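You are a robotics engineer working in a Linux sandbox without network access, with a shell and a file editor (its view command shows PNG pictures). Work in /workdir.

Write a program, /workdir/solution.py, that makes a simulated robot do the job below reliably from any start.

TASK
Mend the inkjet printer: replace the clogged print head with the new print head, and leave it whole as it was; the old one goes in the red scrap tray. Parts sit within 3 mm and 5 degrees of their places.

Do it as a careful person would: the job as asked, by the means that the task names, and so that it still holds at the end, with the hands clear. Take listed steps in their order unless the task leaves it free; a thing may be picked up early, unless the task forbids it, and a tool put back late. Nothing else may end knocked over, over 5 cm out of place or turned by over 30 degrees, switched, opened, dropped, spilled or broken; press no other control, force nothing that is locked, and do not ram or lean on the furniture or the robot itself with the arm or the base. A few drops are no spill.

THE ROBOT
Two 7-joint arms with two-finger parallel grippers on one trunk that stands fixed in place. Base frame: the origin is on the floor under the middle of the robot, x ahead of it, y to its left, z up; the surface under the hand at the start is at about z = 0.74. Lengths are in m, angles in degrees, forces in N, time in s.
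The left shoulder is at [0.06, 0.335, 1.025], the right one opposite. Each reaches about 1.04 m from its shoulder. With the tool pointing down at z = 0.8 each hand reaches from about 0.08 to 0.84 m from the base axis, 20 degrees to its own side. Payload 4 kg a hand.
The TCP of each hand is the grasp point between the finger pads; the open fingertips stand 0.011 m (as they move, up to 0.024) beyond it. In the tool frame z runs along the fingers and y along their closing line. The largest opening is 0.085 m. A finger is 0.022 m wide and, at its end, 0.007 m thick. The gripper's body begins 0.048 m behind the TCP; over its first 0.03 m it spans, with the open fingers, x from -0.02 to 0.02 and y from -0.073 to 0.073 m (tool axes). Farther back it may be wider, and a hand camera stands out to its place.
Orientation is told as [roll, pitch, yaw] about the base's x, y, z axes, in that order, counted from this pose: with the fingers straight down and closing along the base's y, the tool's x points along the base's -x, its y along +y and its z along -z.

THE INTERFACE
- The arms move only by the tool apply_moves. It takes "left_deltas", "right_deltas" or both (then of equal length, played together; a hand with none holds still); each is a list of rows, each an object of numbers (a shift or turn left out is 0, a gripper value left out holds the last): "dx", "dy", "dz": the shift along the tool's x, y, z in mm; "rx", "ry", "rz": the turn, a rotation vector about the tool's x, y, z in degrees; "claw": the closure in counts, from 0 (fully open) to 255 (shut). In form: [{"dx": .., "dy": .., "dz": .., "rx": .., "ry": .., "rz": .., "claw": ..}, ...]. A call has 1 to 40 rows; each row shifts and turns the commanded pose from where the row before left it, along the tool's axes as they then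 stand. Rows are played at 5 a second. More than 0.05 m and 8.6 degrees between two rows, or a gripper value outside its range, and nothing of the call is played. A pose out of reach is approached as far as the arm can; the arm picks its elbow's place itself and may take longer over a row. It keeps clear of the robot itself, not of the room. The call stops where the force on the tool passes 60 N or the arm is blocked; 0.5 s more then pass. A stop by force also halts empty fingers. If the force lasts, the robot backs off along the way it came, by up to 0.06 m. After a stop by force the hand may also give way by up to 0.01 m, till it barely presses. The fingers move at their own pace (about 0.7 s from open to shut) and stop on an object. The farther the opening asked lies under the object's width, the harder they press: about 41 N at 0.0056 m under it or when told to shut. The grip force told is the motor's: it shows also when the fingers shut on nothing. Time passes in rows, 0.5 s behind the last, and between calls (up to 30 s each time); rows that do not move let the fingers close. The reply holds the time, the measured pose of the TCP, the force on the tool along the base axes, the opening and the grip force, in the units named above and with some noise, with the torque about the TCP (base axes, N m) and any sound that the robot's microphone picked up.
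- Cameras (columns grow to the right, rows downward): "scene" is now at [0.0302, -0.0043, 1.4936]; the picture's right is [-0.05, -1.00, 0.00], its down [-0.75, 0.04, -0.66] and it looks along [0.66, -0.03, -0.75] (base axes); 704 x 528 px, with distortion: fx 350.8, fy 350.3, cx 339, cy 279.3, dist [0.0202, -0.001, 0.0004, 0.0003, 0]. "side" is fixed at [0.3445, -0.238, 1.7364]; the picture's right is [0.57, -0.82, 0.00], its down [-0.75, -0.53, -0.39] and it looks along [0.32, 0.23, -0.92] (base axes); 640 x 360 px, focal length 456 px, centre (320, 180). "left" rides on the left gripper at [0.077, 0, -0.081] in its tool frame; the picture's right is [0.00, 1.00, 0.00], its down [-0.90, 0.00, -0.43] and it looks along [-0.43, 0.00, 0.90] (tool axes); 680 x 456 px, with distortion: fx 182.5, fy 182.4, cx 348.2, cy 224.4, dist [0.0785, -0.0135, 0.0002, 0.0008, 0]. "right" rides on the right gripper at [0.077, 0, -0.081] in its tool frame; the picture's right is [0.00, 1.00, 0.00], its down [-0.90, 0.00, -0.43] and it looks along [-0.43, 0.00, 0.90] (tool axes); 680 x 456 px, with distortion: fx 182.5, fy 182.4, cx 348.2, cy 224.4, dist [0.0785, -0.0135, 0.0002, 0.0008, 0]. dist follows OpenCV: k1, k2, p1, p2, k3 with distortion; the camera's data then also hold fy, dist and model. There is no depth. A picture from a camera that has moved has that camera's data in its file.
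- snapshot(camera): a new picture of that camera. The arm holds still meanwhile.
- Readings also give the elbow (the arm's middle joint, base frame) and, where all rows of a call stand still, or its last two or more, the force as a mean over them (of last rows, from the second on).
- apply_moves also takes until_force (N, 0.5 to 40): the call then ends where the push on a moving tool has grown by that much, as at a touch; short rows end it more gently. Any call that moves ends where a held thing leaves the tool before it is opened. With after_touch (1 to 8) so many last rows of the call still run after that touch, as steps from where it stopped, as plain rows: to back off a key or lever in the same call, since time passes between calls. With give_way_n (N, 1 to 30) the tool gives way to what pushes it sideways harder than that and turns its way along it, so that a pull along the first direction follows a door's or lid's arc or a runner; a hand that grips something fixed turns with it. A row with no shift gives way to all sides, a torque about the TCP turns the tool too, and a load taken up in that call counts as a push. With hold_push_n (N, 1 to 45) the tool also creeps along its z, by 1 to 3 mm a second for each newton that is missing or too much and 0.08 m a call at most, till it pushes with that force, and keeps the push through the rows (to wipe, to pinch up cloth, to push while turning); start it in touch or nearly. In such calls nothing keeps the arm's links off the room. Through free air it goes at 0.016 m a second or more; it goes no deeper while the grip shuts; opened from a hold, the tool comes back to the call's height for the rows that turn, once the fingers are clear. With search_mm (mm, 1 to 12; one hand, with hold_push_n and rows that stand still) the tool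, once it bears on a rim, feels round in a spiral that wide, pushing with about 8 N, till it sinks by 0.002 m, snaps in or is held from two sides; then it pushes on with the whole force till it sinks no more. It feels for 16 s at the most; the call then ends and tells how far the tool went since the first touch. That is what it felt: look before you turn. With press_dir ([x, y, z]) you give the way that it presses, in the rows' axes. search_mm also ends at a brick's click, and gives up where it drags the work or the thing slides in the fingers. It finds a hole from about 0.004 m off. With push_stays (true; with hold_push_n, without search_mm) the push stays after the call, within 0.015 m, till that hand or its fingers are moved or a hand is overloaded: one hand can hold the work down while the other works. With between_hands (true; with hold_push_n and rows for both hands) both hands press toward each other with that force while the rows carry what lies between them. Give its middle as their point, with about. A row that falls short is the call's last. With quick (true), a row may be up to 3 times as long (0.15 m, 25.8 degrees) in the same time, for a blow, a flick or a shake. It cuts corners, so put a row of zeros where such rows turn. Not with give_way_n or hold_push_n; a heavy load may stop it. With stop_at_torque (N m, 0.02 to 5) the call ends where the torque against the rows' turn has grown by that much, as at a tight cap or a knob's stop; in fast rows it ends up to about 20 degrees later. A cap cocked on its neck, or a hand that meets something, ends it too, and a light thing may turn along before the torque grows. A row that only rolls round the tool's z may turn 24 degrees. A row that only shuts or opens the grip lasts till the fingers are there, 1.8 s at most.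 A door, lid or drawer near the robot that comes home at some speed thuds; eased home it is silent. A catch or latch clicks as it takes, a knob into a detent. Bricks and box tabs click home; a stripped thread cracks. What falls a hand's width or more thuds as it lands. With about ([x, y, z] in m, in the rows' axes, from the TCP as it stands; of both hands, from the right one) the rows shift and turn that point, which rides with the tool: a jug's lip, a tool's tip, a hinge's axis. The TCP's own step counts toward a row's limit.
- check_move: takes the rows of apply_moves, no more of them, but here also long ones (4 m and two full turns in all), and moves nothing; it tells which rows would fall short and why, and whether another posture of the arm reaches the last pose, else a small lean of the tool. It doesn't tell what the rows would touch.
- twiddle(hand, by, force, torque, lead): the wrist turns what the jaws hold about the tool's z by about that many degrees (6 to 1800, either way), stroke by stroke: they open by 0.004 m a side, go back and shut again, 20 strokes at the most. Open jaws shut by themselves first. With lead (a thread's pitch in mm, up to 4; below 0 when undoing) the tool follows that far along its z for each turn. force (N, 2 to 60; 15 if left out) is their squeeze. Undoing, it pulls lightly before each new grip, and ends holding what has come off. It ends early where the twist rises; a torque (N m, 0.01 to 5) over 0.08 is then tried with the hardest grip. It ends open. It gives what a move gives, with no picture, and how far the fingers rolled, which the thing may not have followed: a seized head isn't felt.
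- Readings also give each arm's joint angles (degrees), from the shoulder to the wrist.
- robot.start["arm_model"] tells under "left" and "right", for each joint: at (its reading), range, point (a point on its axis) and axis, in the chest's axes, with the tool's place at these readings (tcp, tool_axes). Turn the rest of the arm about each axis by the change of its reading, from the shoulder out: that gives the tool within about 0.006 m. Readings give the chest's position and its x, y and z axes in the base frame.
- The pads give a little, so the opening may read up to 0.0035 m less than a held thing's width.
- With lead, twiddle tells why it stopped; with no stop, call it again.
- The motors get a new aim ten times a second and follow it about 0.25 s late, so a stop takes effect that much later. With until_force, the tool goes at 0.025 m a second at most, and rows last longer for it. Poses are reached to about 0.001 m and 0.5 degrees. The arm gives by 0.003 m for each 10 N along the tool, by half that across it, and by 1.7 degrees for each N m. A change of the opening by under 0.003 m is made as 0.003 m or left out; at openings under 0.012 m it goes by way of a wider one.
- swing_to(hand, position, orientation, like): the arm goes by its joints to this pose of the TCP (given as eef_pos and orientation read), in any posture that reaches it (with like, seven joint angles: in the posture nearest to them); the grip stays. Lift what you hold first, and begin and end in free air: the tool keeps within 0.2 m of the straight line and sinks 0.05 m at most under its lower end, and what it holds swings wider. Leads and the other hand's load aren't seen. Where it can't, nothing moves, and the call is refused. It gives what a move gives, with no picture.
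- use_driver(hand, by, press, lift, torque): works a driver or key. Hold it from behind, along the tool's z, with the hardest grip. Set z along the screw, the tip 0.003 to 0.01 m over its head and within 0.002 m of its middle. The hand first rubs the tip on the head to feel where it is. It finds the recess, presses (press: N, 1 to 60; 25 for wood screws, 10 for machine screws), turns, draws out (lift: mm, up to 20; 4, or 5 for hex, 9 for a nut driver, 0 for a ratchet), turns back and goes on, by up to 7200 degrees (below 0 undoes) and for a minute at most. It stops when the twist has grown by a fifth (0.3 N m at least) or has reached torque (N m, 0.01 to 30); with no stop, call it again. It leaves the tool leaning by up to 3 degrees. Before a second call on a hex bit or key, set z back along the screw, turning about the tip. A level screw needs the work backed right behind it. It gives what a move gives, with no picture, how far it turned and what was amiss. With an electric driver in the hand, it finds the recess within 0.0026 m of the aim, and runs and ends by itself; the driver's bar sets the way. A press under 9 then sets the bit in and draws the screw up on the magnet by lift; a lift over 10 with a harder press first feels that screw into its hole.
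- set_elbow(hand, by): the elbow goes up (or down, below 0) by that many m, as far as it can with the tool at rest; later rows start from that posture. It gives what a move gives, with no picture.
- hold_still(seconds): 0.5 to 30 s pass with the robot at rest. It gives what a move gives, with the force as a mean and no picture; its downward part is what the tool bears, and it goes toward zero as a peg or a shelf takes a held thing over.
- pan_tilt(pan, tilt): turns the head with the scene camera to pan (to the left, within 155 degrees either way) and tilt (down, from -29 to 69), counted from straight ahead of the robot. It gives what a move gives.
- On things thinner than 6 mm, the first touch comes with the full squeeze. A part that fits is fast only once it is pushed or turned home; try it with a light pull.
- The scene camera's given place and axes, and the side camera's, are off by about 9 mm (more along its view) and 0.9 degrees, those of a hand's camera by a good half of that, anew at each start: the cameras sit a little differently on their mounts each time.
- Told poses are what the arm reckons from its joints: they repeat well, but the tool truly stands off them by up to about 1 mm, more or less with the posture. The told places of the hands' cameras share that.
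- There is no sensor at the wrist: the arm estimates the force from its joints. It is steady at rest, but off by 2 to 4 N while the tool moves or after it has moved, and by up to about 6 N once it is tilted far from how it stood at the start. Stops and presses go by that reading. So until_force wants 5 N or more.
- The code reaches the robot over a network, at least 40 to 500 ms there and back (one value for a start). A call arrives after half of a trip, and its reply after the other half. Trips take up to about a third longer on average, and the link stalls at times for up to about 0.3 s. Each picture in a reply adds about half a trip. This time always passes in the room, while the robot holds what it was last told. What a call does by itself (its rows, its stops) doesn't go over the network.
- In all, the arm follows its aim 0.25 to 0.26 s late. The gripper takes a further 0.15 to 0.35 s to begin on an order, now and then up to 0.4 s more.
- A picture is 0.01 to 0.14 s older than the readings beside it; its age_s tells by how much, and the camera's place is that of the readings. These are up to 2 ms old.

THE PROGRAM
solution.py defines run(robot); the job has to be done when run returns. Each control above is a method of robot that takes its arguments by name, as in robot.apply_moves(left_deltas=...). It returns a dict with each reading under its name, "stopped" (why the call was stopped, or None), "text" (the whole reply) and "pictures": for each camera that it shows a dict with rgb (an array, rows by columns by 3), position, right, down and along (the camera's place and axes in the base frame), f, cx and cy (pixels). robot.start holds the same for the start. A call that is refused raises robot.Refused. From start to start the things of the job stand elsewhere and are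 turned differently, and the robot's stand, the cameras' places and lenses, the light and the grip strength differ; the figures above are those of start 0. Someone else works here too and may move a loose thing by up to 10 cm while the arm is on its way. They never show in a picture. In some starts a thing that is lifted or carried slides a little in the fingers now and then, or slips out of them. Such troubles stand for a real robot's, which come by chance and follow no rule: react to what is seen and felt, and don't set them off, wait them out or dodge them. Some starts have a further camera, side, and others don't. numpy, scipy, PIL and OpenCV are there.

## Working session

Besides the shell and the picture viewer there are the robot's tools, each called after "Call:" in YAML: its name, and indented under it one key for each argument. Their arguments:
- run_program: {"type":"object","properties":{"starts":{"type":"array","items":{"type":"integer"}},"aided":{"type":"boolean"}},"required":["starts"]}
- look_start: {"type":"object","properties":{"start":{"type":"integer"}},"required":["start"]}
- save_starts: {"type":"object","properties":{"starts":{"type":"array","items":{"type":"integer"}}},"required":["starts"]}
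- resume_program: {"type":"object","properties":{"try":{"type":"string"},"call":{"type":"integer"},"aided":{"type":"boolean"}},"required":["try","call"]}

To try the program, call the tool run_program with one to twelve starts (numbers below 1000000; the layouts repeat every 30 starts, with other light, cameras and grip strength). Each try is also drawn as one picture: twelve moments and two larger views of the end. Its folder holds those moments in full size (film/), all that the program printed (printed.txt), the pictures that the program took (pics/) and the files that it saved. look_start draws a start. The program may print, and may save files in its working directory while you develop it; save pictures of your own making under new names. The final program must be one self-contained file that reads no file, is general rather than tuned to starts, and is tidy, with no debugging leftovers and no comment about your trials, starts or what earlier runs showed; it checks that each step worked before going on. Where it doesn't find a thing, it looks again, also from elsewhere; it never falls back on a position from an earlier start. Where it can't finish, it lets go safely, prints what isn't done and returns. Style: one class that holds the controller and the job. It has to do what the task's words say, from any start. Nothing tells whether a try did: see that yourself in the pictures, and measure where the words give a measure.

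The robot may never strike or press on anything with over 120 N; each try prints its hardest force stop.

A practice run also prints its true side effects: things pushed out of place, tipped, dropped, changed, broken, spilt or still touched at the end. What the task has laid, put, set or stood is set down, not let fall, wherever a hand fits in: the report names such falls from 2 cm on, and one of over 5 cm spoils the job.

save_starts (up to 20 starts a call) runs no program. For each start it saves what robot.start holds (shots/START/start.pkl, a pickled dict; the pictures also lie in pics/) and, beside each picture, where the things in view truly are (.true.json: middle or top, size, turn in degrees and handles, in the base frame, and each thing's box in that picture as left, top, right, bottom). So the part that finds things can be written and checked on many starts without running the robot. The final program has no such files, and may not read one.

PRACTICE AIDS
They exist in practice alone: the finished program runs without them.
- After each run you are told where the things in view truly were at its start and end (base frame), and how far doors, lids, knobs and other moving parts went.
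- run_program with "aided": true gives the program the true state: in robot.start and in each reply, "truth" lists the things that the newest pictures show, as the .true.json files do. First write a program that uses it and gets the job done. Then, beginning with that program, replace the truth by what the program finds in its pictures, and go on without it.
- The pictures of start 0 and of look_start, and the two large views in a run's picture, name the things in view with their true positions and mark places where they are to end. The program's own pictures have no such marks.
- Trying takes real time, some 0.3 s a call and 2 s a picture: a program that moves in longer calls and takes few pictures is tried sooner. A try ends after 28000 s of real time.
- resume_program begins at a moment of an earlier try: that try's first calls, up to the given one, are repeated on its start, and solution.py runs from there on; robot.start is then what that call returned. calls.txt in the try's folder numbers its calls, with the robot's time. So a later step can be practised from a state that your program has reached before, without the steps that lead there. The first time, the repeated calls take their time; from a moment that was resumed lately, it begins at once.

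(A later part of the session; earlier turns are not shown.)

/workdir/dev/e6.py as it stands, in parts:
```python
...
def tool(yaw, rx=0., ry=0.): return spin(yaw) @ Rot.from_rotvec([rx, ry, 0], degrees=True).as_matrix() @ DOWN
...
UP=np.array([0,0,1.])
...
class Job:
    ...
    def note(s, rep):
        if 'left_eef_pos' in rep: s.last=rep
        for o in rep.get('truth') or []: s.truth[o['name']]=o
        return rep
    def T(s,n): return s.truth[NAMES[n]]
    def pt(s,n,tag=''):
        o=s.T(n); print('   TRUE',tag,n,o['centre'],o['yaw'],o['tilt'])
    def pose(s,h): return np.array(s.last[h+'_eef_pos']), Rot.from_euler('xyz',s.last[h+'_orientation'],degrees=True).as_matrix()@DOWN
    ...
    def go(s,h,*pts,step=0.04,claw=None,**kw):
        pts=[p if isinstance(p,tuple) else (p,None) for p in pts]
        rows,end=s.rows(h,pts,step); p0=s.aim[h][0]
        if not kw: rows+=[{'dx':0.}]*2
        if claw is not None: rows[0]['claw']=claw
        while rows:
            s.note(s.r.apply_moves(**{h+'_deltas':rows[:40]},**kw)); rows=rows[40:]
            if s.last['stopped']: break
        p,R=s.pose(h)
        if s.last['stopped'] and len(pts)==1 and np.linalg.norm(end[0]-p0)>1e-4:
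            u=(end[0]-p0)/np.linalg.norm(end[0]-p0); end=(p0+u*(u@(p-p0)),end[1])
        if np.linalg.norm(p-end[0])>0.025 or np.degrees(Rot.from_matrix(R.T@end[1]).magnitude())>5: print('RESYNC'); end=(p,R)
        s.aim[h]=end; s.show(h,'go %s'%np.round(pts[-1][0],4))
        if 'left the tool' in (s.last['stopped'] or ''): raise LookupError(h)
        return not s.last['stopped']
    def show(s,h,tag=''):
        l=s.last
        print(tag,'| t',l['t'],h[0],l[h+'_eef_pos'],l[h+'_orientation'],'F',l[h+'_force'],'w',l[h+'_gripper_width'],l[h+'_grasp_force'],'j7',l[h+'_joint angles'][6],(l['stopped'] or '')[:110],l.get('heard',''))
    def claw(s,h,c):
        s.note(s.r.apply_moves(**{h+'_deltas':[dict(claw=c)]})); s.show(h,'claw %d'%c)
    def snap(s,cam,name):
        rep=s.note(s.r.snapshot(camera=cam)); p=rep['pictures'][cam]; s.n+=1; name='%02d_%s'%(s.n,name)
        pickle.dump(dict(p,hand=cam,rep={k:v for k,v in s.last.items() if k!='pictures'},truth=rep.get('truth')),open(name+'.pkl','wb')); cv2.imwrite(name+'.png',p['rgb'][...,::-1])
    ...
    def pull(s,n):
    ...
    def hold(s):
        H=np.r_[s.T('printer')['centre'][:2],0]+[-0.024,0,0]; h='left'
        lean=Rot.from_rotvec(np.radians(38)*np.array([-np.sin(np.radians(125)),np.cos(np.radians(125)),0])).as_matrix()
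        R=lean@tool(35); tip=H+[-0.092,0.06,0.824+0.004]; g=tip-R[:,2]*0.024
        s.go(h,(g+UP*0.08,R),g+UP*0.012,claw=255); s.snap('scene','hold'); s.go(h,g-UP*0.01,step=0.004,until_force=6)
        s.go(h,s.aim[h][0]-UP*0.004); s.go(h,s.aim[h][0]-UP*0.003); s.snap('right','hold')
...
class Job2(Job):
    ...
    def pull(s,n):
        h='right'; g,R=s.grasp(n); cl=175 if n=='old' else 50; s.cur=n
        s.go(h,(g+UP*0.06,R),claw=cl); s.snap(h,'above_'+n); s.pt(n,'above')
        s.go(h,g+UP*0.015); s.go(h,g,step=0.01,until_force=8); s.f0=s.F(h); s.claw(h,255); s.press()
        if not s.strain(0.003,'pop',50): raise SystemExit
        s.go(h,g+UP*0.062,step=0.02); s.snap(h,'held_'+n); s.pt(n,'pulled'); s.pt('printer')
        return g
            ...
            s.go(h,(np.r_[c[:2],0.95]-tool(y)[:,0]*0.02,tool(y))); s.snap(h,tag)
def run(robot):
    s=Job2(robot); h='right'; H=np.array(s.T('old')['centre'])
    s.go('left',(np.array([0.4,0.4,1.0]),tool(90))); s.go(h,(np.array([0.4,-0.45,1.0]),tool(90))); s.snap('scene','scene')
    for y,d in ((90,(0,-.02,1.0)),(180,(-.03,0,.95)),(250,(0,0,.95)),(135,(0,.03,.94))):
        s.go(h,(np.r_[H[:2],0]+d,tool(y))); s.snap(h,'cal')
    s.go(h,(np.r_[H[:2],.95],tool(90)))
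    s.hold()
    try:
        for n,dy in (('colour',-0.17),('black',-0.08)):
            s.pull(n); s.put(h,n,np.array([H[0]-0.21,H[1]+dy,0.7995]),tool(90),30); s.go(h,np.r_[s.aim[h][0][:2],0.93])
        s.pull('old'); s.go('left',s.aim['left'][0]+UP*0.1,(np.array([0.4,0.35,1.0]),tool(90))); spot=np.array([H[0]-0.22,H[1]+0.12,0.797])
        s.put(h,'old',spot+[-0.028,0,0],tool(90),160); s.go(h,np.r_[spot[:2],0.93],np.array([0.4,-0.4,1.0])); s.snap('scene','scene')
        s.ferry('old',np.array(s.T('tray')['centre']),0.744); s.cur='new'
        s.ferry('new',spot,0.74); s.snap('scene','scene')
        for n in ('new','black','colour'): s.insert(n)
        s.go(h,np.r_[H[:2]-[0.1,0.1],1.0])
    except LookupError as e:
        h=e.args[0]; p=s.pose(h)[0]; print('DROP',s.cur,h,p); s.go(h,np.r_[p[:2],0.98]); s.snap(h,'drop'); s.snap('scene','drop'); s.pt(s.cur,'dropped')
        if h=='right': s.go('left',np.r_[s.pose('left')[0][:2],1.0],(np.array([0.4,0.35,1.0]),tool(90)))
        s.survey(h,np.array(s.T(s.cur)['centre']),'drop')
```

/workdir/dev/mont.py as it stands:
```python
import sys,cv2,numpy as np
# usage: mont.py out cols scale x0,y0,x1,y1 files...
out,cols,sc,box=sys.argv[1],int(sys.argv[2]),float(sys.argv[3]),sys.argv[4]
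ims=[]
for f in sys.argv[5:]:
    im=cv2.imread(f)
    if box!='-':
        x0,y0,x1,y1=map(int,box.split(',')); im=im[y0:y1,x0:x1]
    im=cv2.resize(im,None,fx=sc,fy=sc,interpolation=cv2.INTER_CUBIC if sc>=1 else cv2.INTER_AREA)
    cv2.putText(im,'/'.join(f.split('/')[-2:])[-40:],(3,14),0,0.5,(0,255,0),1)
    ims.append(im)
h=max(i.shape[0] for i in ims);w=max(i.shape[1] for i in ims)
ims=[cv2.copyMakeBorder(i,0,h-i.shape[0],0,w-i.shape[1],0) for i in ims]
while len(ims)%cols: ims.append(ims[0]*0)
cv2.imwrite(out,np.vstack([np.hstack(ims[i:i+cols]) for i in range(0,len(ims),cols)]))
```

View /tmp/m1.png

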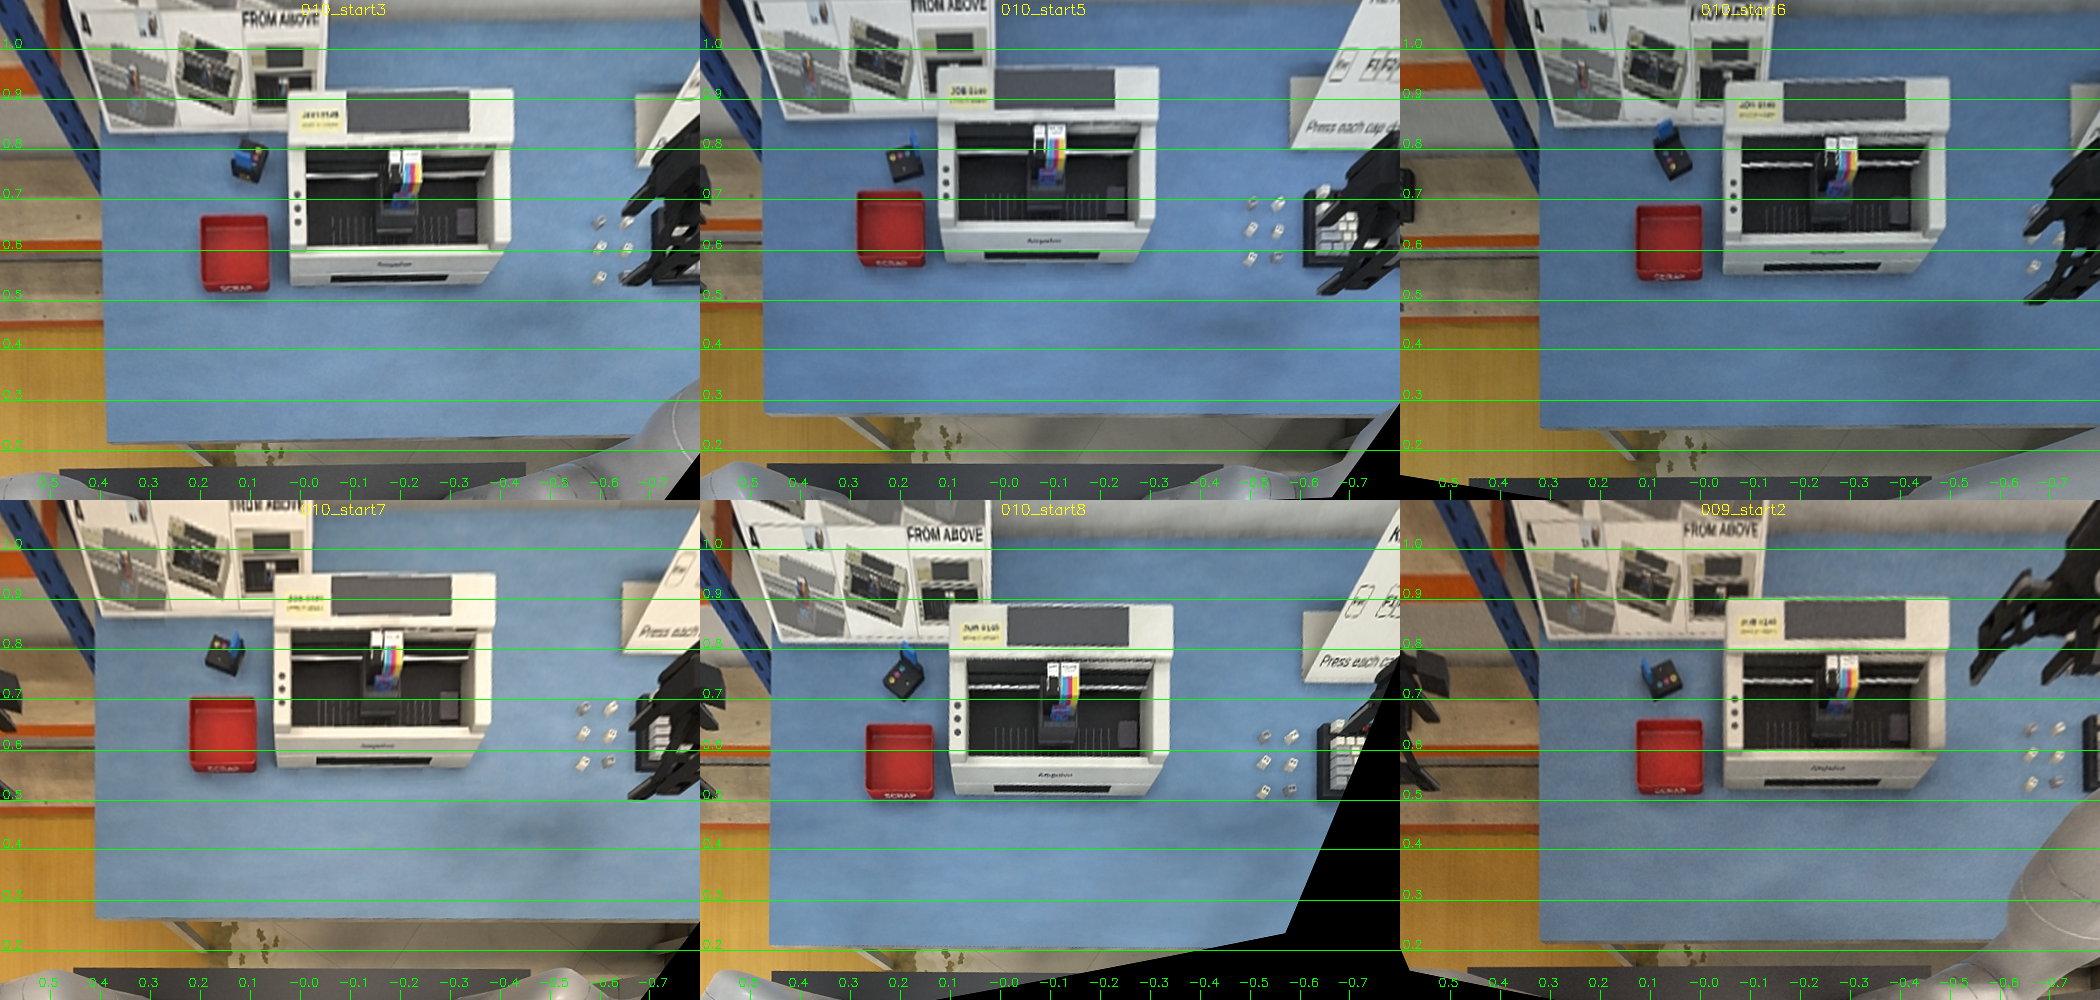

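```bash
cd /workdir; grep -B8 -A14 "MOVED" runs/010_start8/printed.txt | cut -c1-200; grep -E "TRUE (put|over|lifted|pulled)" runs/010_start[48]/printed.txt | cut -c10-90; ls runs/010_start8 | grep png | tr '\n' ' '
```

```text
go [ 0.4 -0.4  1. ] | t 126.8 r [0.4003, -0.4009, 1.0019] [0.5, 0.0, 90.1] F [0.4, -0.4, 1.2] w 0.0315 0.0 j7 -79.9  
ferry old (0, 0, 0)
go [0.326 0.029 0.92 ] | t 132.5 l [0.3254, 0.0288, 0.9154] [0.2, -0.3, -90.1] F [-0.1, 0.5, 1.3] w 0.0 27.5 j7 -148.0  
go [0.366 0.029 0.857] | t 133.9 l [0.3654, 0.0284, 0.8528] [0.1, -0.1, -90.0] F [0.8, 0.2, 2.3] w 0.0319 0.1 j7 -147.3  
   TRUE above old [0.394, 0.029, 0.765] -90.0 0
go [0.366 0.029 0.809] | t 135.5 l [0.3654, 0.0282, 0.8052] [0.0, -0.1, -90.1] F [-1.0, 1.1, 2.0] w 0.0319 0.7 j7 -148.7  
go [0.366 0.029 0.797] | t 136.6 l [0.3659, 0.0282, 0.7926] [0.0, -0.1, -90.0] F [-0.2, 1.1, 0.0] w 0.0319 0.1 j7 -149.1  
   TRUE at old [0.381, 0.009, 0.765] -93.0 0
MOVED late
go [0.366 0.029 0.857] | t 138.1 l [0.3656, 0.0288, 0.8534] [0.1, -0.1, -90.0] F [0.3, -0.5, -0.4] w 0.0319 0.1 j7 -147.6  
ferry old (0, 0, 0)
go [0.313  0.0105 0.92  ] | t 139.7 l [0.3122, 0.0104, 0.9159] [0.1, -0.2, -92.8] F [0.6, -0.2, 0.5] w 0.0319 0.0 j7 -149.4  
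go [0.353  0.0105 0.857 ] | t 141.1 l [0.3529, 0.01, 0.8528] [0.1, -0.2, -92.8] F [0.1, 0.3, 0.9] w 0.0319 0.0 j7 -147.4  
   TRUE above old [0.381, 0.009, 0.765] -93.0 0
go [0.353  0.0105 0.809 ] | t 142.7 l [0.353, 0.0098, 0.8052] [0.1, -0.2, -92.8] F [-0.5, 0.0, 1.2] w 0.0319 0.0 j7 -150.0  
go [0.353  0.0105 0.797 ] | t 143.7 l [0.353, 0.01, 0.7927] [0.1, -0.2, -92.8] F [-0.4, 0.5, 0.6] w 0.0319 0.0 j7 -150.3  
   TRUE at old [0.381, 0.009, 0.765] -93.0 0
claw 255 | t 145.3 l [0.3532, 0.01, 0.793] [0.1, -0.2, -92.8] F [0.1, 0.3, 0.5] w 0.0084 38.0 j7 -150.3  
go [0.353  0.0105 0.852 ] | t 146.7 l [0.3522, 0.0095, 0.8482] [0.1, -0.2, -92.8] F [-0.1, 0.3, -1.0] w 0.0084 37.4 j7 -148.6  
   TRUE lifted old [0.38, 0.009, 0.82] -93.0 0
to 135
go [0.5898 0.2248 0.813 ] | t 153.1 l [0.5892, 0.2246, 0.8089] [0.0, 0.2, 135.3] F [0.0, 1.6, -0.6] w 0.0084 37.7 j7 1.4  
   TRUE put old [0.569, 0.205, 0.781] 135.0 0
start4/printed.txt:   TRUE pulled colour [0.621, -0.151, 0.912] -90.0 0
start4/printed.txt:   TRUE put colour [0.406, -0.31, 0.777] -90.0 0
start4/printed.txt:   TRUE pulled black [0.62, -0.124, 0.912] -90.0 1
start4/printed.txt:   TRUE put black [0.406, -0.219, 0.777] -90.0 1
start4/printed.txt:   TRUE pulled old [0.616, -0.141, 0.897] -90.0 1
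start4/printed.txt:   TRUE put old [0.396, -0.021, 0.776] -90.0 1
start4/printed.txt:   TRUE lifted old [0.394, -0.02, 0.821] -90.0 1
start4/printed.txt:   TRUE put old [0.57, 0.155, 0.781] 135.0 0
start4/printed.txt:   TRUE lifted new [0.709, 0.175, 0.82] -101.0 1
start4/printed.txt:   TRUE put new [0.395, -0.022, 0.776] 90.0 0
start4/printed.txt:   TRUE lifted new [0.395, -0.023, 0.806] 90.0 1
start4/printed.txt:   TRUE over new [0.617, -0.138, 0.881] -90.0 1
start4/printed.txt:   TRUE lifted black [0.406, -0.22, 0.806] -90.0 0
start4/printed.txt:   TRUE over black [0.621, -0.125, 0.89] -90.0 0
start4/printed.txt:   TRUE lifted colour [0.406, -0.31, 0.806] -90.0 0
start4/printed.txt:   TRUE over colour [0.621, -0.151, 0.91] -90.0 0
start8/printed.txt:   TRUE pulled colour [0.621, -0.102, 0.912] -90.0 1
start8/printed.txt:   TRUE put colour [0.406, -0.261, 0.778] -90.0 1
start8/printed.txt:   TRUE pulled black [0.619, -0.077, 0.909] -90.0 2
start8/printed.txt:   TRUE put black [0.404, -0.173, 0.776] -90.0 2
start8/printed.txt:   TRUE pulled old [0.615, -0.09, 0.896] -90.0 1
start8/printed.txt:   TRUE put old [0.394, 0.029, 0.777] -90.0 1
start8/printed.txt:   TRUE lifted old [0.38, 0.009, 0.82] -93.0 0
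start8/printed.txt:   TRUE put old [0.569, 0.205, 0.781] 135.0 0
start8/printed.txt:   TRUE lifted new [0.741, 0.202, 0.821] 49.0 1
start8/printed.txt:   TRUE put new [0.397, 0.029, 0.777] -15.0 1
start8/printed.txt:   TRUE lifted new [0.397, 0.027, 0.805] -15.0 1
start8/printed.txt:   TRUE over new [0.615, -0.093, 0.879] -90.0 0
start8/printed.txt:   TRUE lifted black [0.404, -0.173, 0.805] -90.0 0
start8/printed.txt:   TRUE over black [0.621, -0.073, 0.889] -90.0 0
start8/printed.txt:   TRUE lifted colour [0.406, -0.261, 0.806] -90.0 0
start8/printed.txt:   TRUE over colour [0.621, -0.1, 0.91] -90.0 0
01_scene.png 02_cal.png 03_cal.png 04_cal.png 05_cal.png 06_hold.png 07_hold.png 08_above_colour.png 09_held_colour.png 10_put_colour.png 11_laid_colour.png 12_above_black.png 13_held_black.png 14_put_black.png 15_laid_black.png 16_above_old.png 17_held_old.png 18_put_old.png 19_laid_old.png 20_scene.png 21_above_old.png 22_at_old.png 23_above_old.png 24_at_old.png 25_held_old.png 26_put_old.png 27_laid_old.png 28_above_new.png 29_at_new.png 30_held_new.png 31_put_new.png 32_laid_new.png 33_scene.png 34_above_new.png 35_at_new.png 36_held_new.png 37_over_new.png 38_in_new.png 39_done_new.png 40_above_black.png 41_at_black.png 42_held_black.png 43_over_black.png 44_in_black.png 45_done_black.png 46_above_colour.png 47_at_colour.png 48_held_colour.png 49_over_colour.png 50_in_colour.png 51_done_colour.png film.png 
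```

```bash
cd /workdir; python3 - <<'E'
s=open('dev/e6.py').read()
s=s[:s.index('def run(robot)')]
s=s.replace("np.linalg.norm(p-end[0])>0.025","np.linalg.norm(p-end[0])>0.045")
s+='''
def lean(az,t): return Rot.from_rotvec(np.radians(t)*np.array([-np.sin(np.radians(az)),np.cos(np.radians(az)),0])).as_matrix()
def run(robot):
    s=Job2(robot); h='right'; H=np.array(s.T('old')['centre']); H[2]=0
    rng=np.random.default_rng(int(abs(s.last['left_eef_pos'][0])*1e4))
    s.go('left',(np.array([0.4,0.4,1.0]),tool(90))); s.go(h,(np.array([0.35,-0.5,1.0]),tool(90))); s.snap('scene','scene')
    sh=np.array([0.06,-0.335,0]); u=sh-H; a=np.clip(np.arctan2(-u[1],-u[0])*1.6,0,np.radians(42)); u=-np.array([np.cos(a),np.sin(a),0])
    t=next(t for t in np.arange(0,.3,.005) if np.linalg.norm(H+u*t+[.005,.016,0]-sh)<0.53)
    g=H+[-0.092,-0.116*np.tan(a),0.824+0.006]
    s.go(h,(g+UP*0.12,tool(90)),claw=120); s.snap(h,'ledge'); s.go(h,g+UP*0.03); s.go(h,g,step=0.01,until_force=8); s.snap(h,'atledge'); s.claw(h,255)
    for k in range(4): s.go(h,g+u*t*(k+1)/4,step=0.01)
    s.claw(h,120); s.go(h,s.aim[h][0]+UP*0.12); s.snap(h,'dragged'); s.pt('printer'); print('WANT',H+u*t+[.024,0,0])
    H=np.array(s.T('printer')['centre'])-[.024,0,0]; H[2]=0; s.claw(h,0)
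    for y,d,ry in ((90,(0,-.02,.98),0),(180,(-.03,0,.95),0),(250,(0,0,.95),0),(135,(0,.03,.94),-25)):
        s.go(h,(H+d,tool(y,0,ry))); s.snap(h,'cal')
    s.go(h,(np.r_[H[:2],.95],tool(90)))
    print(s.last['right_elbow']); s.note(robot.set_elbow(hand=h,by=-0.1)); s.show(h,'ELBOW'); print(s.last['right_elbow'],s.last['right_joint angles'],s.last['text'][-300:])
    for i,n in enumerate(('colour','black','old')):
        s.go('left',(np.array([0.4,0.2,1.0]),tool(60))); s.hold()
        try:
            s.pull(n); print('ELB',s.last['right_elbow'],s.last['right_joint angles'])
            s.go('left',s.aim['left'][0]+UP*0.1,(np.array([0.4,0.35,1.0]),tool(90)))
            if SHOW:
                c=np.array([0.40,-0.08,0.98]); R=lean(90,60)@tool(90); s.go('left',(c+[0,0.085,-0.02],R),claw=0)
                s.go(h,c+[0,-0.03,0])
                for y in (90,150,210,270,330):
                    s.go(h,(c+[0,-0.03,0],lean(-90,35)@tool(y))); s.snap('left','show_'+n)
                s.go('left',(np.array([0.4,0.35,1.0]),tool(90)))
                s.go(h,(c+[0,-0.03,0],tool(180)),(np.r_[H[:2],0.95],tool(90)))
            if n=='old' or rng.random()<0.5:
                q=H+[rng.uniform(-0.09,-0.03),rng.uniform(-0.12,0.12)*(n!='old'),0.94 if n!='old' else 0.92]; R=tool(90)
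            else:
                q=H+[-0.17,(-0.12,0.1)[i],0.94]; R=tool(90+rng.uniform(-30,30),rng.uniform(-40,40),rng.uniform(-20,20))
            s.go(h,(q,R))
            try: s.go(h,q+[-0.03,0,0],step=0.02,claw=0)
            except LookupError: pass
        except LookupError as e: print('NATURAL DROP')
        p=s.pose(h)[0]; s.go(h,(np.r_[p[:2],0.98],tool(90))); s.snap(h,'drop_'+n); s.pt(n,'dropped')
        s.go('left',np.r_[s.pose('left')[0][:2],1.0],(np.array([0.4,0.35,1.0]),tool(90)))
        c=np.array(s.T(n)['centre']); s.claw(h,0)
        for y in (90,170,250):
            s.go(h,(np.r_[c[:2],0.93 if c[2]>0.785 else 0.9]-tool(y)[:,0]*0.02,tool(y))); s.snap(h,'drop_'+n)
        s.go(h,s.aim[h][0]+UP*0.05,(np.array([0.35,-0.5,1.0]),tool(90))); s.snap('scene','drop_'+n)
        s.go(h,(np.r_[H[:2],.97],tool(90)))
SHOW=True
'''
open('dev/e7.py','w').write(s); open('solution.py','w').write(s)
E
```

```text
(no output)
```

Call:
run_program:
  starts: [18]
  aided: true

```text
start 18: the program ran to its end; ended at 387 s after 174 calls; force stops 0; side effects: inkjet was pushed out of place; picture: runs/011_start18/film.png
truly, at the start (base frame, m): new print head middle [0.782, 0.251, 0.765], turned -100.0 degrees; black ink cartridge middle [0.671, -0.024, 0.85], turned -90.0 degrees; colour ink cartridge middle [0.671, -0.051, 0.85], turned -90.0 degrees; clogged print head middle [0.666, -0.04, 0.835], turned -90.0 degrees; scrap tray top [0.62, 0.255, 0.744], turned -90.0 degrees; red scrap tray middle [0.62, 0.255, 0.755], turned -90.0 degrees; inkjet printer middle [0.69, -0.04, 0.802], turned -90.0 degrees
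truly, at the end (base frame, m): new print head middle [0.782, 0.251, 0.765], turned -100.0 degrees; black ink cartridge middle [0.54, -0.257, 0.798], turned 177.0 degrees; colour ink cartridge middle [0.412, -0.112, 0.766], turned 25.0 degrees; clogged print head middle [0.523, -0.141, 0.865], turned -105.0 degrees; scrap tray top [0.62, 0.255, 0.744], turned -90.0 degrees; inkjet printer middle [0.57, -0.132, 0.802], turned -90.0 degrees; red scrap tray middle [0.62, 0.255, 0.755], turned -90.0 degrees; key cap middle [0.573, -0.461, 0.746], turned -116.0 degrees; key cap middle [0.632, -0.462, 0.746], turned -125.0 degrees; key cap middle [0.683, -0.462, 0.746], turned -59.0 degrees; key cap middle [0.577, -0.513, 0.746], turned -79.0 degrees
65] [-0.6, 0.0, 89.8] F [2.3, -0.8, 4.0] w 0.0 29.9 j7 91.5  
go [0.4   0.005 0.96 ] | t 313.6 l [0.4003, 0.0053, 0.9574] [-0.6, 59.9, 89.3] F [-0.7, -4.4, -1.0] w 0.0853 0.2 j7 143.1  
go [ 0.4  -0.11  0.98] | t 315.9 r [0.3995, -0.1112, 0.9793] [0.0, 0.0, 90.1] F [1.4, -0.3, -1.2] w 0.0084 41.2 j7 -141.4  
go [ 0.4  -0.11  0.98] | t 318.2 r [0.3998, -0.1117, 0.9792] [0.0, -35.0, 90.2] F [-0.3, 0.6, 0.0] w 0.0084 40.8 j7 -105.2  
go [ 0.4  -0.11  0.98] | t 322.6 r [0.3991, -0.1115, 0.9793] [-31.3, -16.9, 154.6] F [0.6, -1.2, 0.0] w 0.0084 40.7 j7 -68.5  
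go [ 0.4  -0.11  0.98] | t 327.1 r [0.3995, -0.1116, 0.9791] [-31.3, 16.9, -154.9] F [-0.1, 1.3, -1.1] w 0.0084 40.7 j7 -30.7  
go [ 0.4  -0.11  0.98] | t 331.5 r [0.4002, -0.111, 0.9786] [-0.2, 35.2, -89.9] F [0.0, 0.5, -0.5] w 0.0084 41.2 j7 14.3  
go [ 0.4  -0.11  0.98] | t 335.9 r [0.3998, -0.1114, 0.9787] [31.4, 16.7, -25.1] F [0.6, 0.9, -0.6] w 0.0084 40.9 j7 64.6  
go [0.4  0.35 1.  ] | t 339.7 l [0.4001, 0.3511, 0.997] [-0.4, 0.1, 90.1] F [2.2, 0.2, 3.6] w 0.0853 0.0 j7 92.0  
RESYNC
go [ 0.546 -0.131  0.95 ] | t 353.0 r [0.5349, -0.1304, 0.9502] [-0.1, 0.0, 71.0] F [0.5, -0.4, -2.1] w 0.0084 40.9 j7 175.4  
RESYNC
go [ 0.4688 -0.131   0.92  ] | t 354.1 r [0.5215, -0.1306, 0.9456] [-0.5, -0.3, 73.6] F [2.0, 0.0, -2.5] w 0.0084 41.0 j7 175.0  
go [ 0.4388 -0.131   0.92  ] | t 356.5 r [0.4392, -0.1312, 0.9194] [-0.4, -0.1, 74.0] F [1.5, 0.0, -0.6] w 0.0853 0.1 j7 163.5  
go [ 0.4392 -0.1312  0.98  ] | t 358.1 r [0.4387, -0.1305, 0.9756] [0.0, -0.1, 89.1] F [-0.1, 0.0, -0.7] w 0.0853 0.1 j7 175.4  
   TRUE dropped old [0.523, -0.141, 0.865] -105.0 0
go [0.4  0.35 1.  ] | t 360.5 l [0.4002, 0.3508, 0.9969] [-0.4, 0.1, 90.0] F [1.4, -1.5, 3.6] w 0.0853 0.1 j7 92.0  
claw 0 | t 361.7 r [0.4387, -0.1305, 0.9754] [-0.1, 0.0, 89.0] F [0.0, 0.2, -0.6] w 0.0853 0.0 j7 175.3  
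RESYNC
go [ 0.523 -0.121  0.93 ] | t 362.9 r [0.4406, -0.1301, 0.9734] [-0.1, 0.1, 89.0] F [-0.3, 0.6, 0.0] w 0.0853 0.2 j7 175.6  
go [ 0.5033 -0.1375  0.93  ] | t 371.9 r [0.5039, -0.1377, 0.9315] [-0.3, -0.3, 170.1] F [-0.7, 0.6, -1.2] w 0.0853 0.1 j7 -59.3  
go [ 0.5162 -0.1598  0.93  ] | t 375.9 r [0.5165, -0.1602, 0.9307] [-0.1, 0.2, -110.1] F [-0.2, -0.7, -0.5] w 0.0853 0.1 j7 12.2  
go [ 0.35 -0.5   1.  ] | t 382.5 r [0.3495, -0.5006, 1.0011] [0.0, -0.4, 89.8] F [0.7, 1.4, -1.0] w 0.0853 0.1 j7 -67.6  
go [ 0.546 -0.131  0.97 ] | t 386.8 r [0.5462, -0.1319, 0.9725] [0.1, -0.4, 89.9] F [-0.4, -1.2, -0.5] w 0.0853 0.1 j7 -131.2
```

```bash
cd /workdir; cut -c1-190 runs/011_start18/printed.txt | head -90
```

```text
go [0.4 0.4 1. ] | t 3.6 l [0.3997, 0.3997, 1.0] [0.1, -0.2, 90.1] F [1.6, -1.6, 3.4] w 0.0853 0.1 j7 99.3  
go [ 0.35 -0.5   1.  ] | t 11.7 r [0.3504, -0.4997, 1.0002] [0.3, -0.1, 90.2] F [-0.4, 0.2, -0.3] w 0.0853 0.1 j7 -57.3  
go [ 0.574  -0.1427  0.95  ] | t 16.0 r [0.574, -0.1419, 0.9507] [0.0, 0.0, 90.1] F [-0.1, -1.3, -1.2] w 0.0452 0.0 j7 -110.2  
go [ 0.574  -0.1427  0.86  ] | t 18.6 r [0.574, -0.1418, 0.86] [0.0, 0.0, 90.1] F [-1.1, 0.0, -0.8] w 0.0452 0.0 j7 -109.9  
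go [ 0.574  -0.1427  0.83  ] | t 20.8 r [0.5733, -0.1417, 0.8299] [0.0, 0.0, 90.1] F [0.3, -0.5, -0.1] w 0.0452 0.0 j7 -109.8  
claw 255 | t 23.2 r [0.5753, -0.1419, 0.8305] [-0.3, -0.1, 90.1] F [2.7, 0.6, -0.7] w 0.02 40.9 j7 -109.8  
go [ 0.5431 -0.1701  0.83  ] | t 25.5 r [0.548, -0.1618, 0.8312] [-0.7, -1.0, 90.0] F [10.5, 12.7, -0.7] w 0.02 41.4 j7 -109.0  
go [ 0.5122 -0.1974  0.83  ] | t 27.9 r [0.5175, -0.1893, 0.8314] [-0.7, -1.1, 90.2] F [11.5, 12.4, -1.6] w 0.02 40.8 j7 -106.7  
go [ 0.4814 -0.2248  0.83  ] | t 30.2 r [0.4865, -0.2174, 0.8316] [-0.7, -0.8, 90.4] F [11.3, 12.5, -0.4] w 0.02 41.1 j7 -104.4  
go [ 0.4505 -0.2521  0.83  ] | t 32.6 r [0.4561, -0.2449, 0.832] [-0.7, -0.8, 90.4] F [12.0, 11.6, -0.9] w 0.02 40.4 j7 -101.5  
claw 120 | t 34.5 r [0.4559, -0.245, 0.8321] [-0.7, -0.8, 90.4] F [1.4, -0.3, -0.6] w 0.0448 0.0 j7 -101.5  
go [ 0.4505 -0.2521  0.95  ] | t 36.5 r [0.4501, -0.2525, 0.9507] [0.2, -0.1, 89.9] F [-0.9, -0.9, -1.3] w 0.0448 0.0 j7 -101.2  
   TRUE  printer [0.57, -0.131, 0.802] -90.0 0
WANT [ 0.56648112 -0.14939875  0.        ]
claw 0 | t 38.9 r [0.45, -0.2525, 0.9505] [0.2, -0.1, 89.9] F [-0.9, -1.1, -1.4] w 0.0848 0.1 j7 -101.2  
go [ 0.546 -0.151  0.98 ] | t 41.1 r [0.545, -0.1507, 0.9809] [0.2, -0.1, 89.9] F [-0.1, -0.2, -1.8] w 0.0848 0.2 j7 -110.4  
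go [ 0.516 -0.131  0.95 ] | t 45.5 r [0.5157, -0.1307, 0.9508] [0.1, -0.1, -179.7] F [0.5, -0.6, -0.3] w 0.0848 0.0 j7 -33.9  
go [ 0.546 -0.131  0.95 ] | t 49.3 r [0.5454, -0.131, 0.9499] [0.2, 0.0, -109.9] F [-0.7, -0.8, -1.6] w 0.0848 0.1 j7 28.7  
go [ 0.546 -0.101  0.94 ] | t 55.0 r [0.5452, -0.1005, 0.9412] [0.3, -25.1, 134.8] F [0.7, -0.5, -0.4] w 0.0848 0.1 j7 -61.9  
go [ 0.546 -0.131  0.95 ] | t 58.8 r [0.5455, -0.1304, 0.9509] [-0.1, 0.2, 89.9] F [0.6, 0.4, -0.4] w 0.0848 0.1 j7 -112.5  
[0.277, -0.2468, 1.3759]
ELBOW | t 62.4 r [0.5453, -0.1306, 0.9503] [-0.1, 0.1, 89.9] F [0.1, -1.4, -0.9] w 0.0848 0.0 j7 -149.6  
[0.389, -0.403, 1.2772] [-10.7, 54.1, -74.9, 76.6, 51.8, 86.1, -149.6] 0.14, 0.02]
right_gripper_width: 0.0848
right_grasp_force: 0.0
right_joint angles: [-10.7, 54.1, -74.9, 76.6, 51.8, 86.1, -149.6]
right_elbow: [0.389, -0.403, 1.2772]
chest position: [0.0001, 0.0001, 1.0248]
chest axes: [[1.0, 0.0, 0.0], [0.0, 1.0, 0.0], [0.0, 0.0, 1.0]]
head pan, tilt: [13.8, 47.1]
go [0.4 0.2 1. ] | t 64.7 l [0.4003, 0.1996, 1.0] [-0.3, 0.1, 59.9] F [0.8, -0.3, 2.5] w 0.0853 0.2 j7 93.0  
go [ 0.4455 -0.0589  0.8589] | t 68.0 l [0.4463, -0.0591, 0.8591] [-38.3, -0.2, 34.8] F [1.8, -1.6, 0.2] w 0.0 31.9 j7 83.8  
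go [ 0.4455 -0.0589  0.8369] | t 70.8 l [0.446, -0.0589, 0.8456] [-38.2, -0.1, 34.8] F [0.3, -0.4, 0.3] w 0.0 32.0 j7 84.2 stopped in row 6 (left hand): the force on the tool changed by as m
go [ 0.4455 -0.0589  0.8416] | t 72.4 l [0.4464, -0.0592, 0.8456] [-38.6, -0.1, 34.8] F [-1.6, 1.8, 6.6] w 0.0 31.4 j7 84.3  
go [ 0.4455 -0.0589  0.8386] | t 73.9 l [0.4464, -0.0592, 0.8455] [-38.8, -0.1, 34.8] F [-3.3, 3.9, 11.9] w 0.0 31.8 j7 84.3  
go [ 0.551  -0.143   0.9435] | t 76.2 r [0.5503, -0.1423, 0.9442] [-0.1, 0.2, 89.9] F [0.6, 0.4, -1.1] w 0.0687 0.0 j7 -148.4  
   TRUE above colour [0.551, -0.143, 0.85] -90.0 0
go [ 0.551  -0.143   0.8985] | t 78.6 r [0.5498, -0.1427, 0.8993] [-0.1, 0.2, 89.9] F [-0.2, 0.8, 0.5] w 0.0687 0.0 j7 -150.9  
go [ 0.551  -0.143   0.8835] | t 80.1 r [0.5498, -0.1429, 0.8838] [-0.1, 0.2, 89.9] F [0.5, 0.0, -0.1] w 0.0687 0.1 j7 -151.5  
claw 255 | t 82.4 r [0.5516, -0.1426, 0.8849] [-0.3, 0.2, 89.9] F [3.3, -0.1, 0.2] w 0.0532 40.7 j7 -151.4  
PRESS | t 84.3 l [0.4464, -0.0591, 0.8455] [-39.0, 0.0, 34.8] F [-5.2, 6.0, 18.7] w 0.0 31.2 j7 84.3  
t: 84.3
left_eef_pos: [0.4464, -0.0591, 0.8455]
left_orientation: [-39.0, 0.0, 34.8]
left_force: [-5.2, 6.0, 18.7]
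left_mean force: [-4.91, 5.74, 17.36]
left_still pressing with: 18
left_wrist_torque: [-0.12, 0.01, 0.14]
left_gripper_width: 0.0
left_grasp_force: 31.2
left_joint angles: [33.2, 34.3, 
go [ 0.5517 -0.143   0.8865] | t 85.9 r [0.5516, -0.1426, 0.8849] [-0.3, 0.2, 89.9] F [4.5, 0.5, -5.3] w 0.0532 40.9 j7 -151.3  
go [ 0.5525 -0.143   0.8895] | t 87.4 r [0.5517, -0.1426, 0.8849] [-0.3, 0.2, 89.9] F [3.4, 0.8, -10.4] w 0.0532 40.8 j7 -151.3  
go [ 0.5531 -0.1428  0.8925] | t 89.0 r [0.5525, -0.1425, 0.8937] [-0.2, 0.2, 89.9] F [0.3, -0.4, -0.8] w 0.0532 40.4 j7 -150.6  pop
    POP after -10.3 left F [-4.5, 5.4, 17.0] [0.4464, -0.0591, 0.8455]
go [ 0.551  -0.143   0.9455] | t 90.9 r [0.5497, -0.1422, 0.9465] [-0.2, 0.2, 89.9] F [0.4, -0.8, -1.2] w 0.0532 40.4 j7 -148.1  
   TRUE pulled colour [0.55, -0.143, 0.912] -90.0 0
   TRUE  printer [0.57, -0.132, 0.802] -90.0 0
ELB [0.387, -0.41, 1.2781] [-12.0, 53.8, -73.8, 77.0, 51.3, 85.1, -148.1]
go [0.4  0.35 1.  ] | t 96.0 l [0.3996, 0.35, 0.9968] [0.0, -0.1, 89.8] F [1.2, 1.1, 3.5] w 0.0 30.9 j7 90.6  
go [0.4   0.005 0.96 ] | t 99.1 l [0.4, 0.0055, 0.9569] [0.1, 59.9, 90.3] F [-0.3, -0.5, 0.0] w 0.0853 0.0 j7 142.4  
go [ 0.4  -0.11  0.98] | t 101.3 r [0.3989, -0.1098, 0.9801] [-0.1, 0.1, 89.9] F [0.0, 0.2, -1.1] w 0.0532 40.4 j7 -158.5  
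go [ 0.4  -0.11  0.98] | t 103.6 r [0.3992, -0.1096, 0.9798] [0.0, -35.0, 90.0] F [0.4, -0.1, -0.5] w 0.0532 40.4 j7 -144.6  
go [ 0.4  -0.11  0.98] | t 108.1 r [0.3988, -0.1094, 0.9798] [-31.0, -16.5, 154.6] F [-0.1, 0.1, -0.1] w 0.0532 41.0 j7 -102.6  
go [ 0.4  -0.11  0.98] | t 112.5 r [0.399, -0.1095, 0.9802] [-30.9, 16.7, -154.8] F [0.2, -0.1, -0.8] w 0.0532 40.2 j7 -53.9  
go [ 0.4  -0.11  0.98] | t 116.9 r [0.399, -0.1101, 0.9805] [0.3, 34.6, -90.1] F [0.5, -1.4, -0.3] w 0.0532 40.9 j7 -0.7  
go [ 0.4  -0.11  0.98] | t 121.3 r [0.3992, -0.11, 0.98] [31.0, 16.5, -25.5] F [-0.2, 1.8, -1.3] w 0.0532 40.2 j7 54.8  
go [0.4  0.35 1.  ] | t 125.2 l [0.4001, 0.351, 0.9971] [-0.2, 0.1, 90.0] F [1.7, -2.0, 2.5] w 0.0853 0.1 j7 91.5  
RESYNC
go [ 0.546 -0.131  0.95 ] | t 132.0 r [0.4193, -0.1126, 0.9754] [0.0, -0.1, -141.9] F [0.7, 0.2, -0.7] w 0.0 13.0 j7 -48.2 stopped in row 29 (right hand): the held thing left the tool; the c
NATURAL DROP
go [ 0.4193 -0.1126  0.98  ] | t 136.8 r [0.4195, -0.1126, 0.9809] [-0.1, 0.1, 90.1] F [1.6, -0.5, -0.4] w 0.0 32.7 j7 -155.1  
   TRUE dropped colour [0.412, -0.112, 0.766] 25.0 0
go [0.4  0.35 1.  ] | t 139.2 l [0.4001, 0.3508, 0.997] [-0.2, 0.1, 90.0] F [1.8, -1.6, 3.0] w 0.0853 0.1 j7 91.4  
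claw 0 | t 141.6 r [0.4194, -0.1126, 0.9807] [0.0, 0.1, 90.1] F [1.6, -0.5, -0.4] w 0.0848 0.1 j7 -155.1  
go [ 0.412 -0.092  0.9  ] | t 143.5 r [0.412, -0.0916, 0.9006] [0.0, 0.1, 90.1] F [0.2, -0.5, -0.5] w 0.0848 0.1 j7 -160.3  
go [ 0.3923 -0.1085  0.9   ] | t 147.5 r [0.393, -0.1087, 0.9002] [-0.2, 0.1, 169.7] F [1.4, -0.2, -0.9] w 0.0848 0.0 j7 -94.6  
go [ 0.4052 -0.1308  0.9   ] | t 151.6 r [0.4051, -0.1305, 0.9008] [-0.2, 0.1, -110.2] F [0.4, 0.8, -0.7] w 0.0848 0.0 j7 -21.4  
go [ 0.35 -0.5   1.  ] | t 158.2 r [0.3497, -0.4998, 1.0007] [0.0, -0.2, 89.9] F [0.1, 0.1, -0.4] w 0.0848 0.0 j7 -102.2  
go [ 0.546 -0.131  0.97 ] | t 162.4 r [0.5457, -0.1312, 0.971] [0.0, -0.2, 90.0] F [0.2, 0.0, -1.8] w 0.0848 0.1 j7 -141.8  
go [0.4 0.2 1. ] | t 164.6 l [0.4, 0.2, 0.997] [-0.2, 0.0, 60.0] F [0.5, -0.5, 1.7] w 0.0853 0.0 j7 93.1  
go [ 0.4455 -0.0599  0.8589] | t 167.9 l [0.4459, -0.0591, 0.8568] [-38.1, 0.0, 35.0] F [1.2, -1.1, 1.6] w 0.0 29.7 j7 84.5  
go [ 0.4455 -0.0599  0.8369] | t 170.7 l [0.4457, -0.0592, 0.8456] [-38.1, 0.0, 35.0] F [0.6, -1.8, 2.1] w 0.0 29.4 j7 84.8 stopped in row 6 (left hand): the force on the tool changed by as 
go [ 0.4455 -0.0599  0.8416] | t 172.3 l [0.4461, -0.0595, 0.8455] [-38.4, 0.0, 35.0] F [-0.2, -1.1, 8.0] w 0.0 29.6 j7 84.9  
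go [ 0.4455 -0.0599  0.8386] | t 173.8 l [0.4461, -0.0595, 0.8455] [-38.6, 0.0, 34.9] F [-2.4, 1.0, 13.4] w 0.0 29.6 j7 85.0  
go [ 0.551  -0.115   0.9435] | t 176.1 r [0.5499, -0.1159, 0.945] [-0.1, -0.2, 90.0] F [0.5, -0.1, 0.7] w 0.0687 0.0 j7 -143.3  
   TRUE above black [0.551, -0.115, 0.85] -90.0 0
go [ 0.551  -0.115   0.8985] | t 178.5 r [0.5502, -0.1151, 0.9003] [-0.1, -0.2, 90.0] F [1.8, -0.2, 0.0] w 0.0687 0.0 j7 -145.7  
go [ 0.551  -0.115   0.8835] | t 180.1 r [0.5503, -0.1147, 0.8849] [0.0, -0.2, 90.0] F [0.4, 0.5, -0.8] w 0.0687 0.1 j7 -146.2  
claw 255 | t 182.3 r [0.5514, -0.1149, 0.8861] [-0.3, -0.2, 89.9] F [3.8, 1.3, -0.1] w 0.0532 40.2 j7 -146.2  
```

```bash
cd /workdir; R=runs/011_start18; python3 dev/mont.py /tmp/m1.png 5 2.0 250,100,450,300 $R/*show*.png; python3 dev/mont.py /tmp/m2.png 4 2.0 220,90,470,330 $(ls $R/*drop*.png | awk 'NR%5!=0'); grep -E "TRUE dropped|POP|DROP" $R/printed.txt
```

```text
    POP after -10.3 left F [-4.5, 5.4, 17.0] [0.4464, -0.0591, 0.8455]
NATURAL DROP
   TRUE dropped colour [0.412, -0.112, 0.766] 25.0 0
    POP after -20.4 left F [-3.6, 2.0, 17.9] [0.4465, -0.0596, 0.8456]
   TRUE dropped black [0.54, -0.256, 0.798] 167.0 90
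    POP after -17.0 left F [-5.2, 3.6, 18.4] [0.4467, -0.0598, 0.8456]
   TRUE dropped old [0.523, -0.141, 0.865] -105.0 0
```

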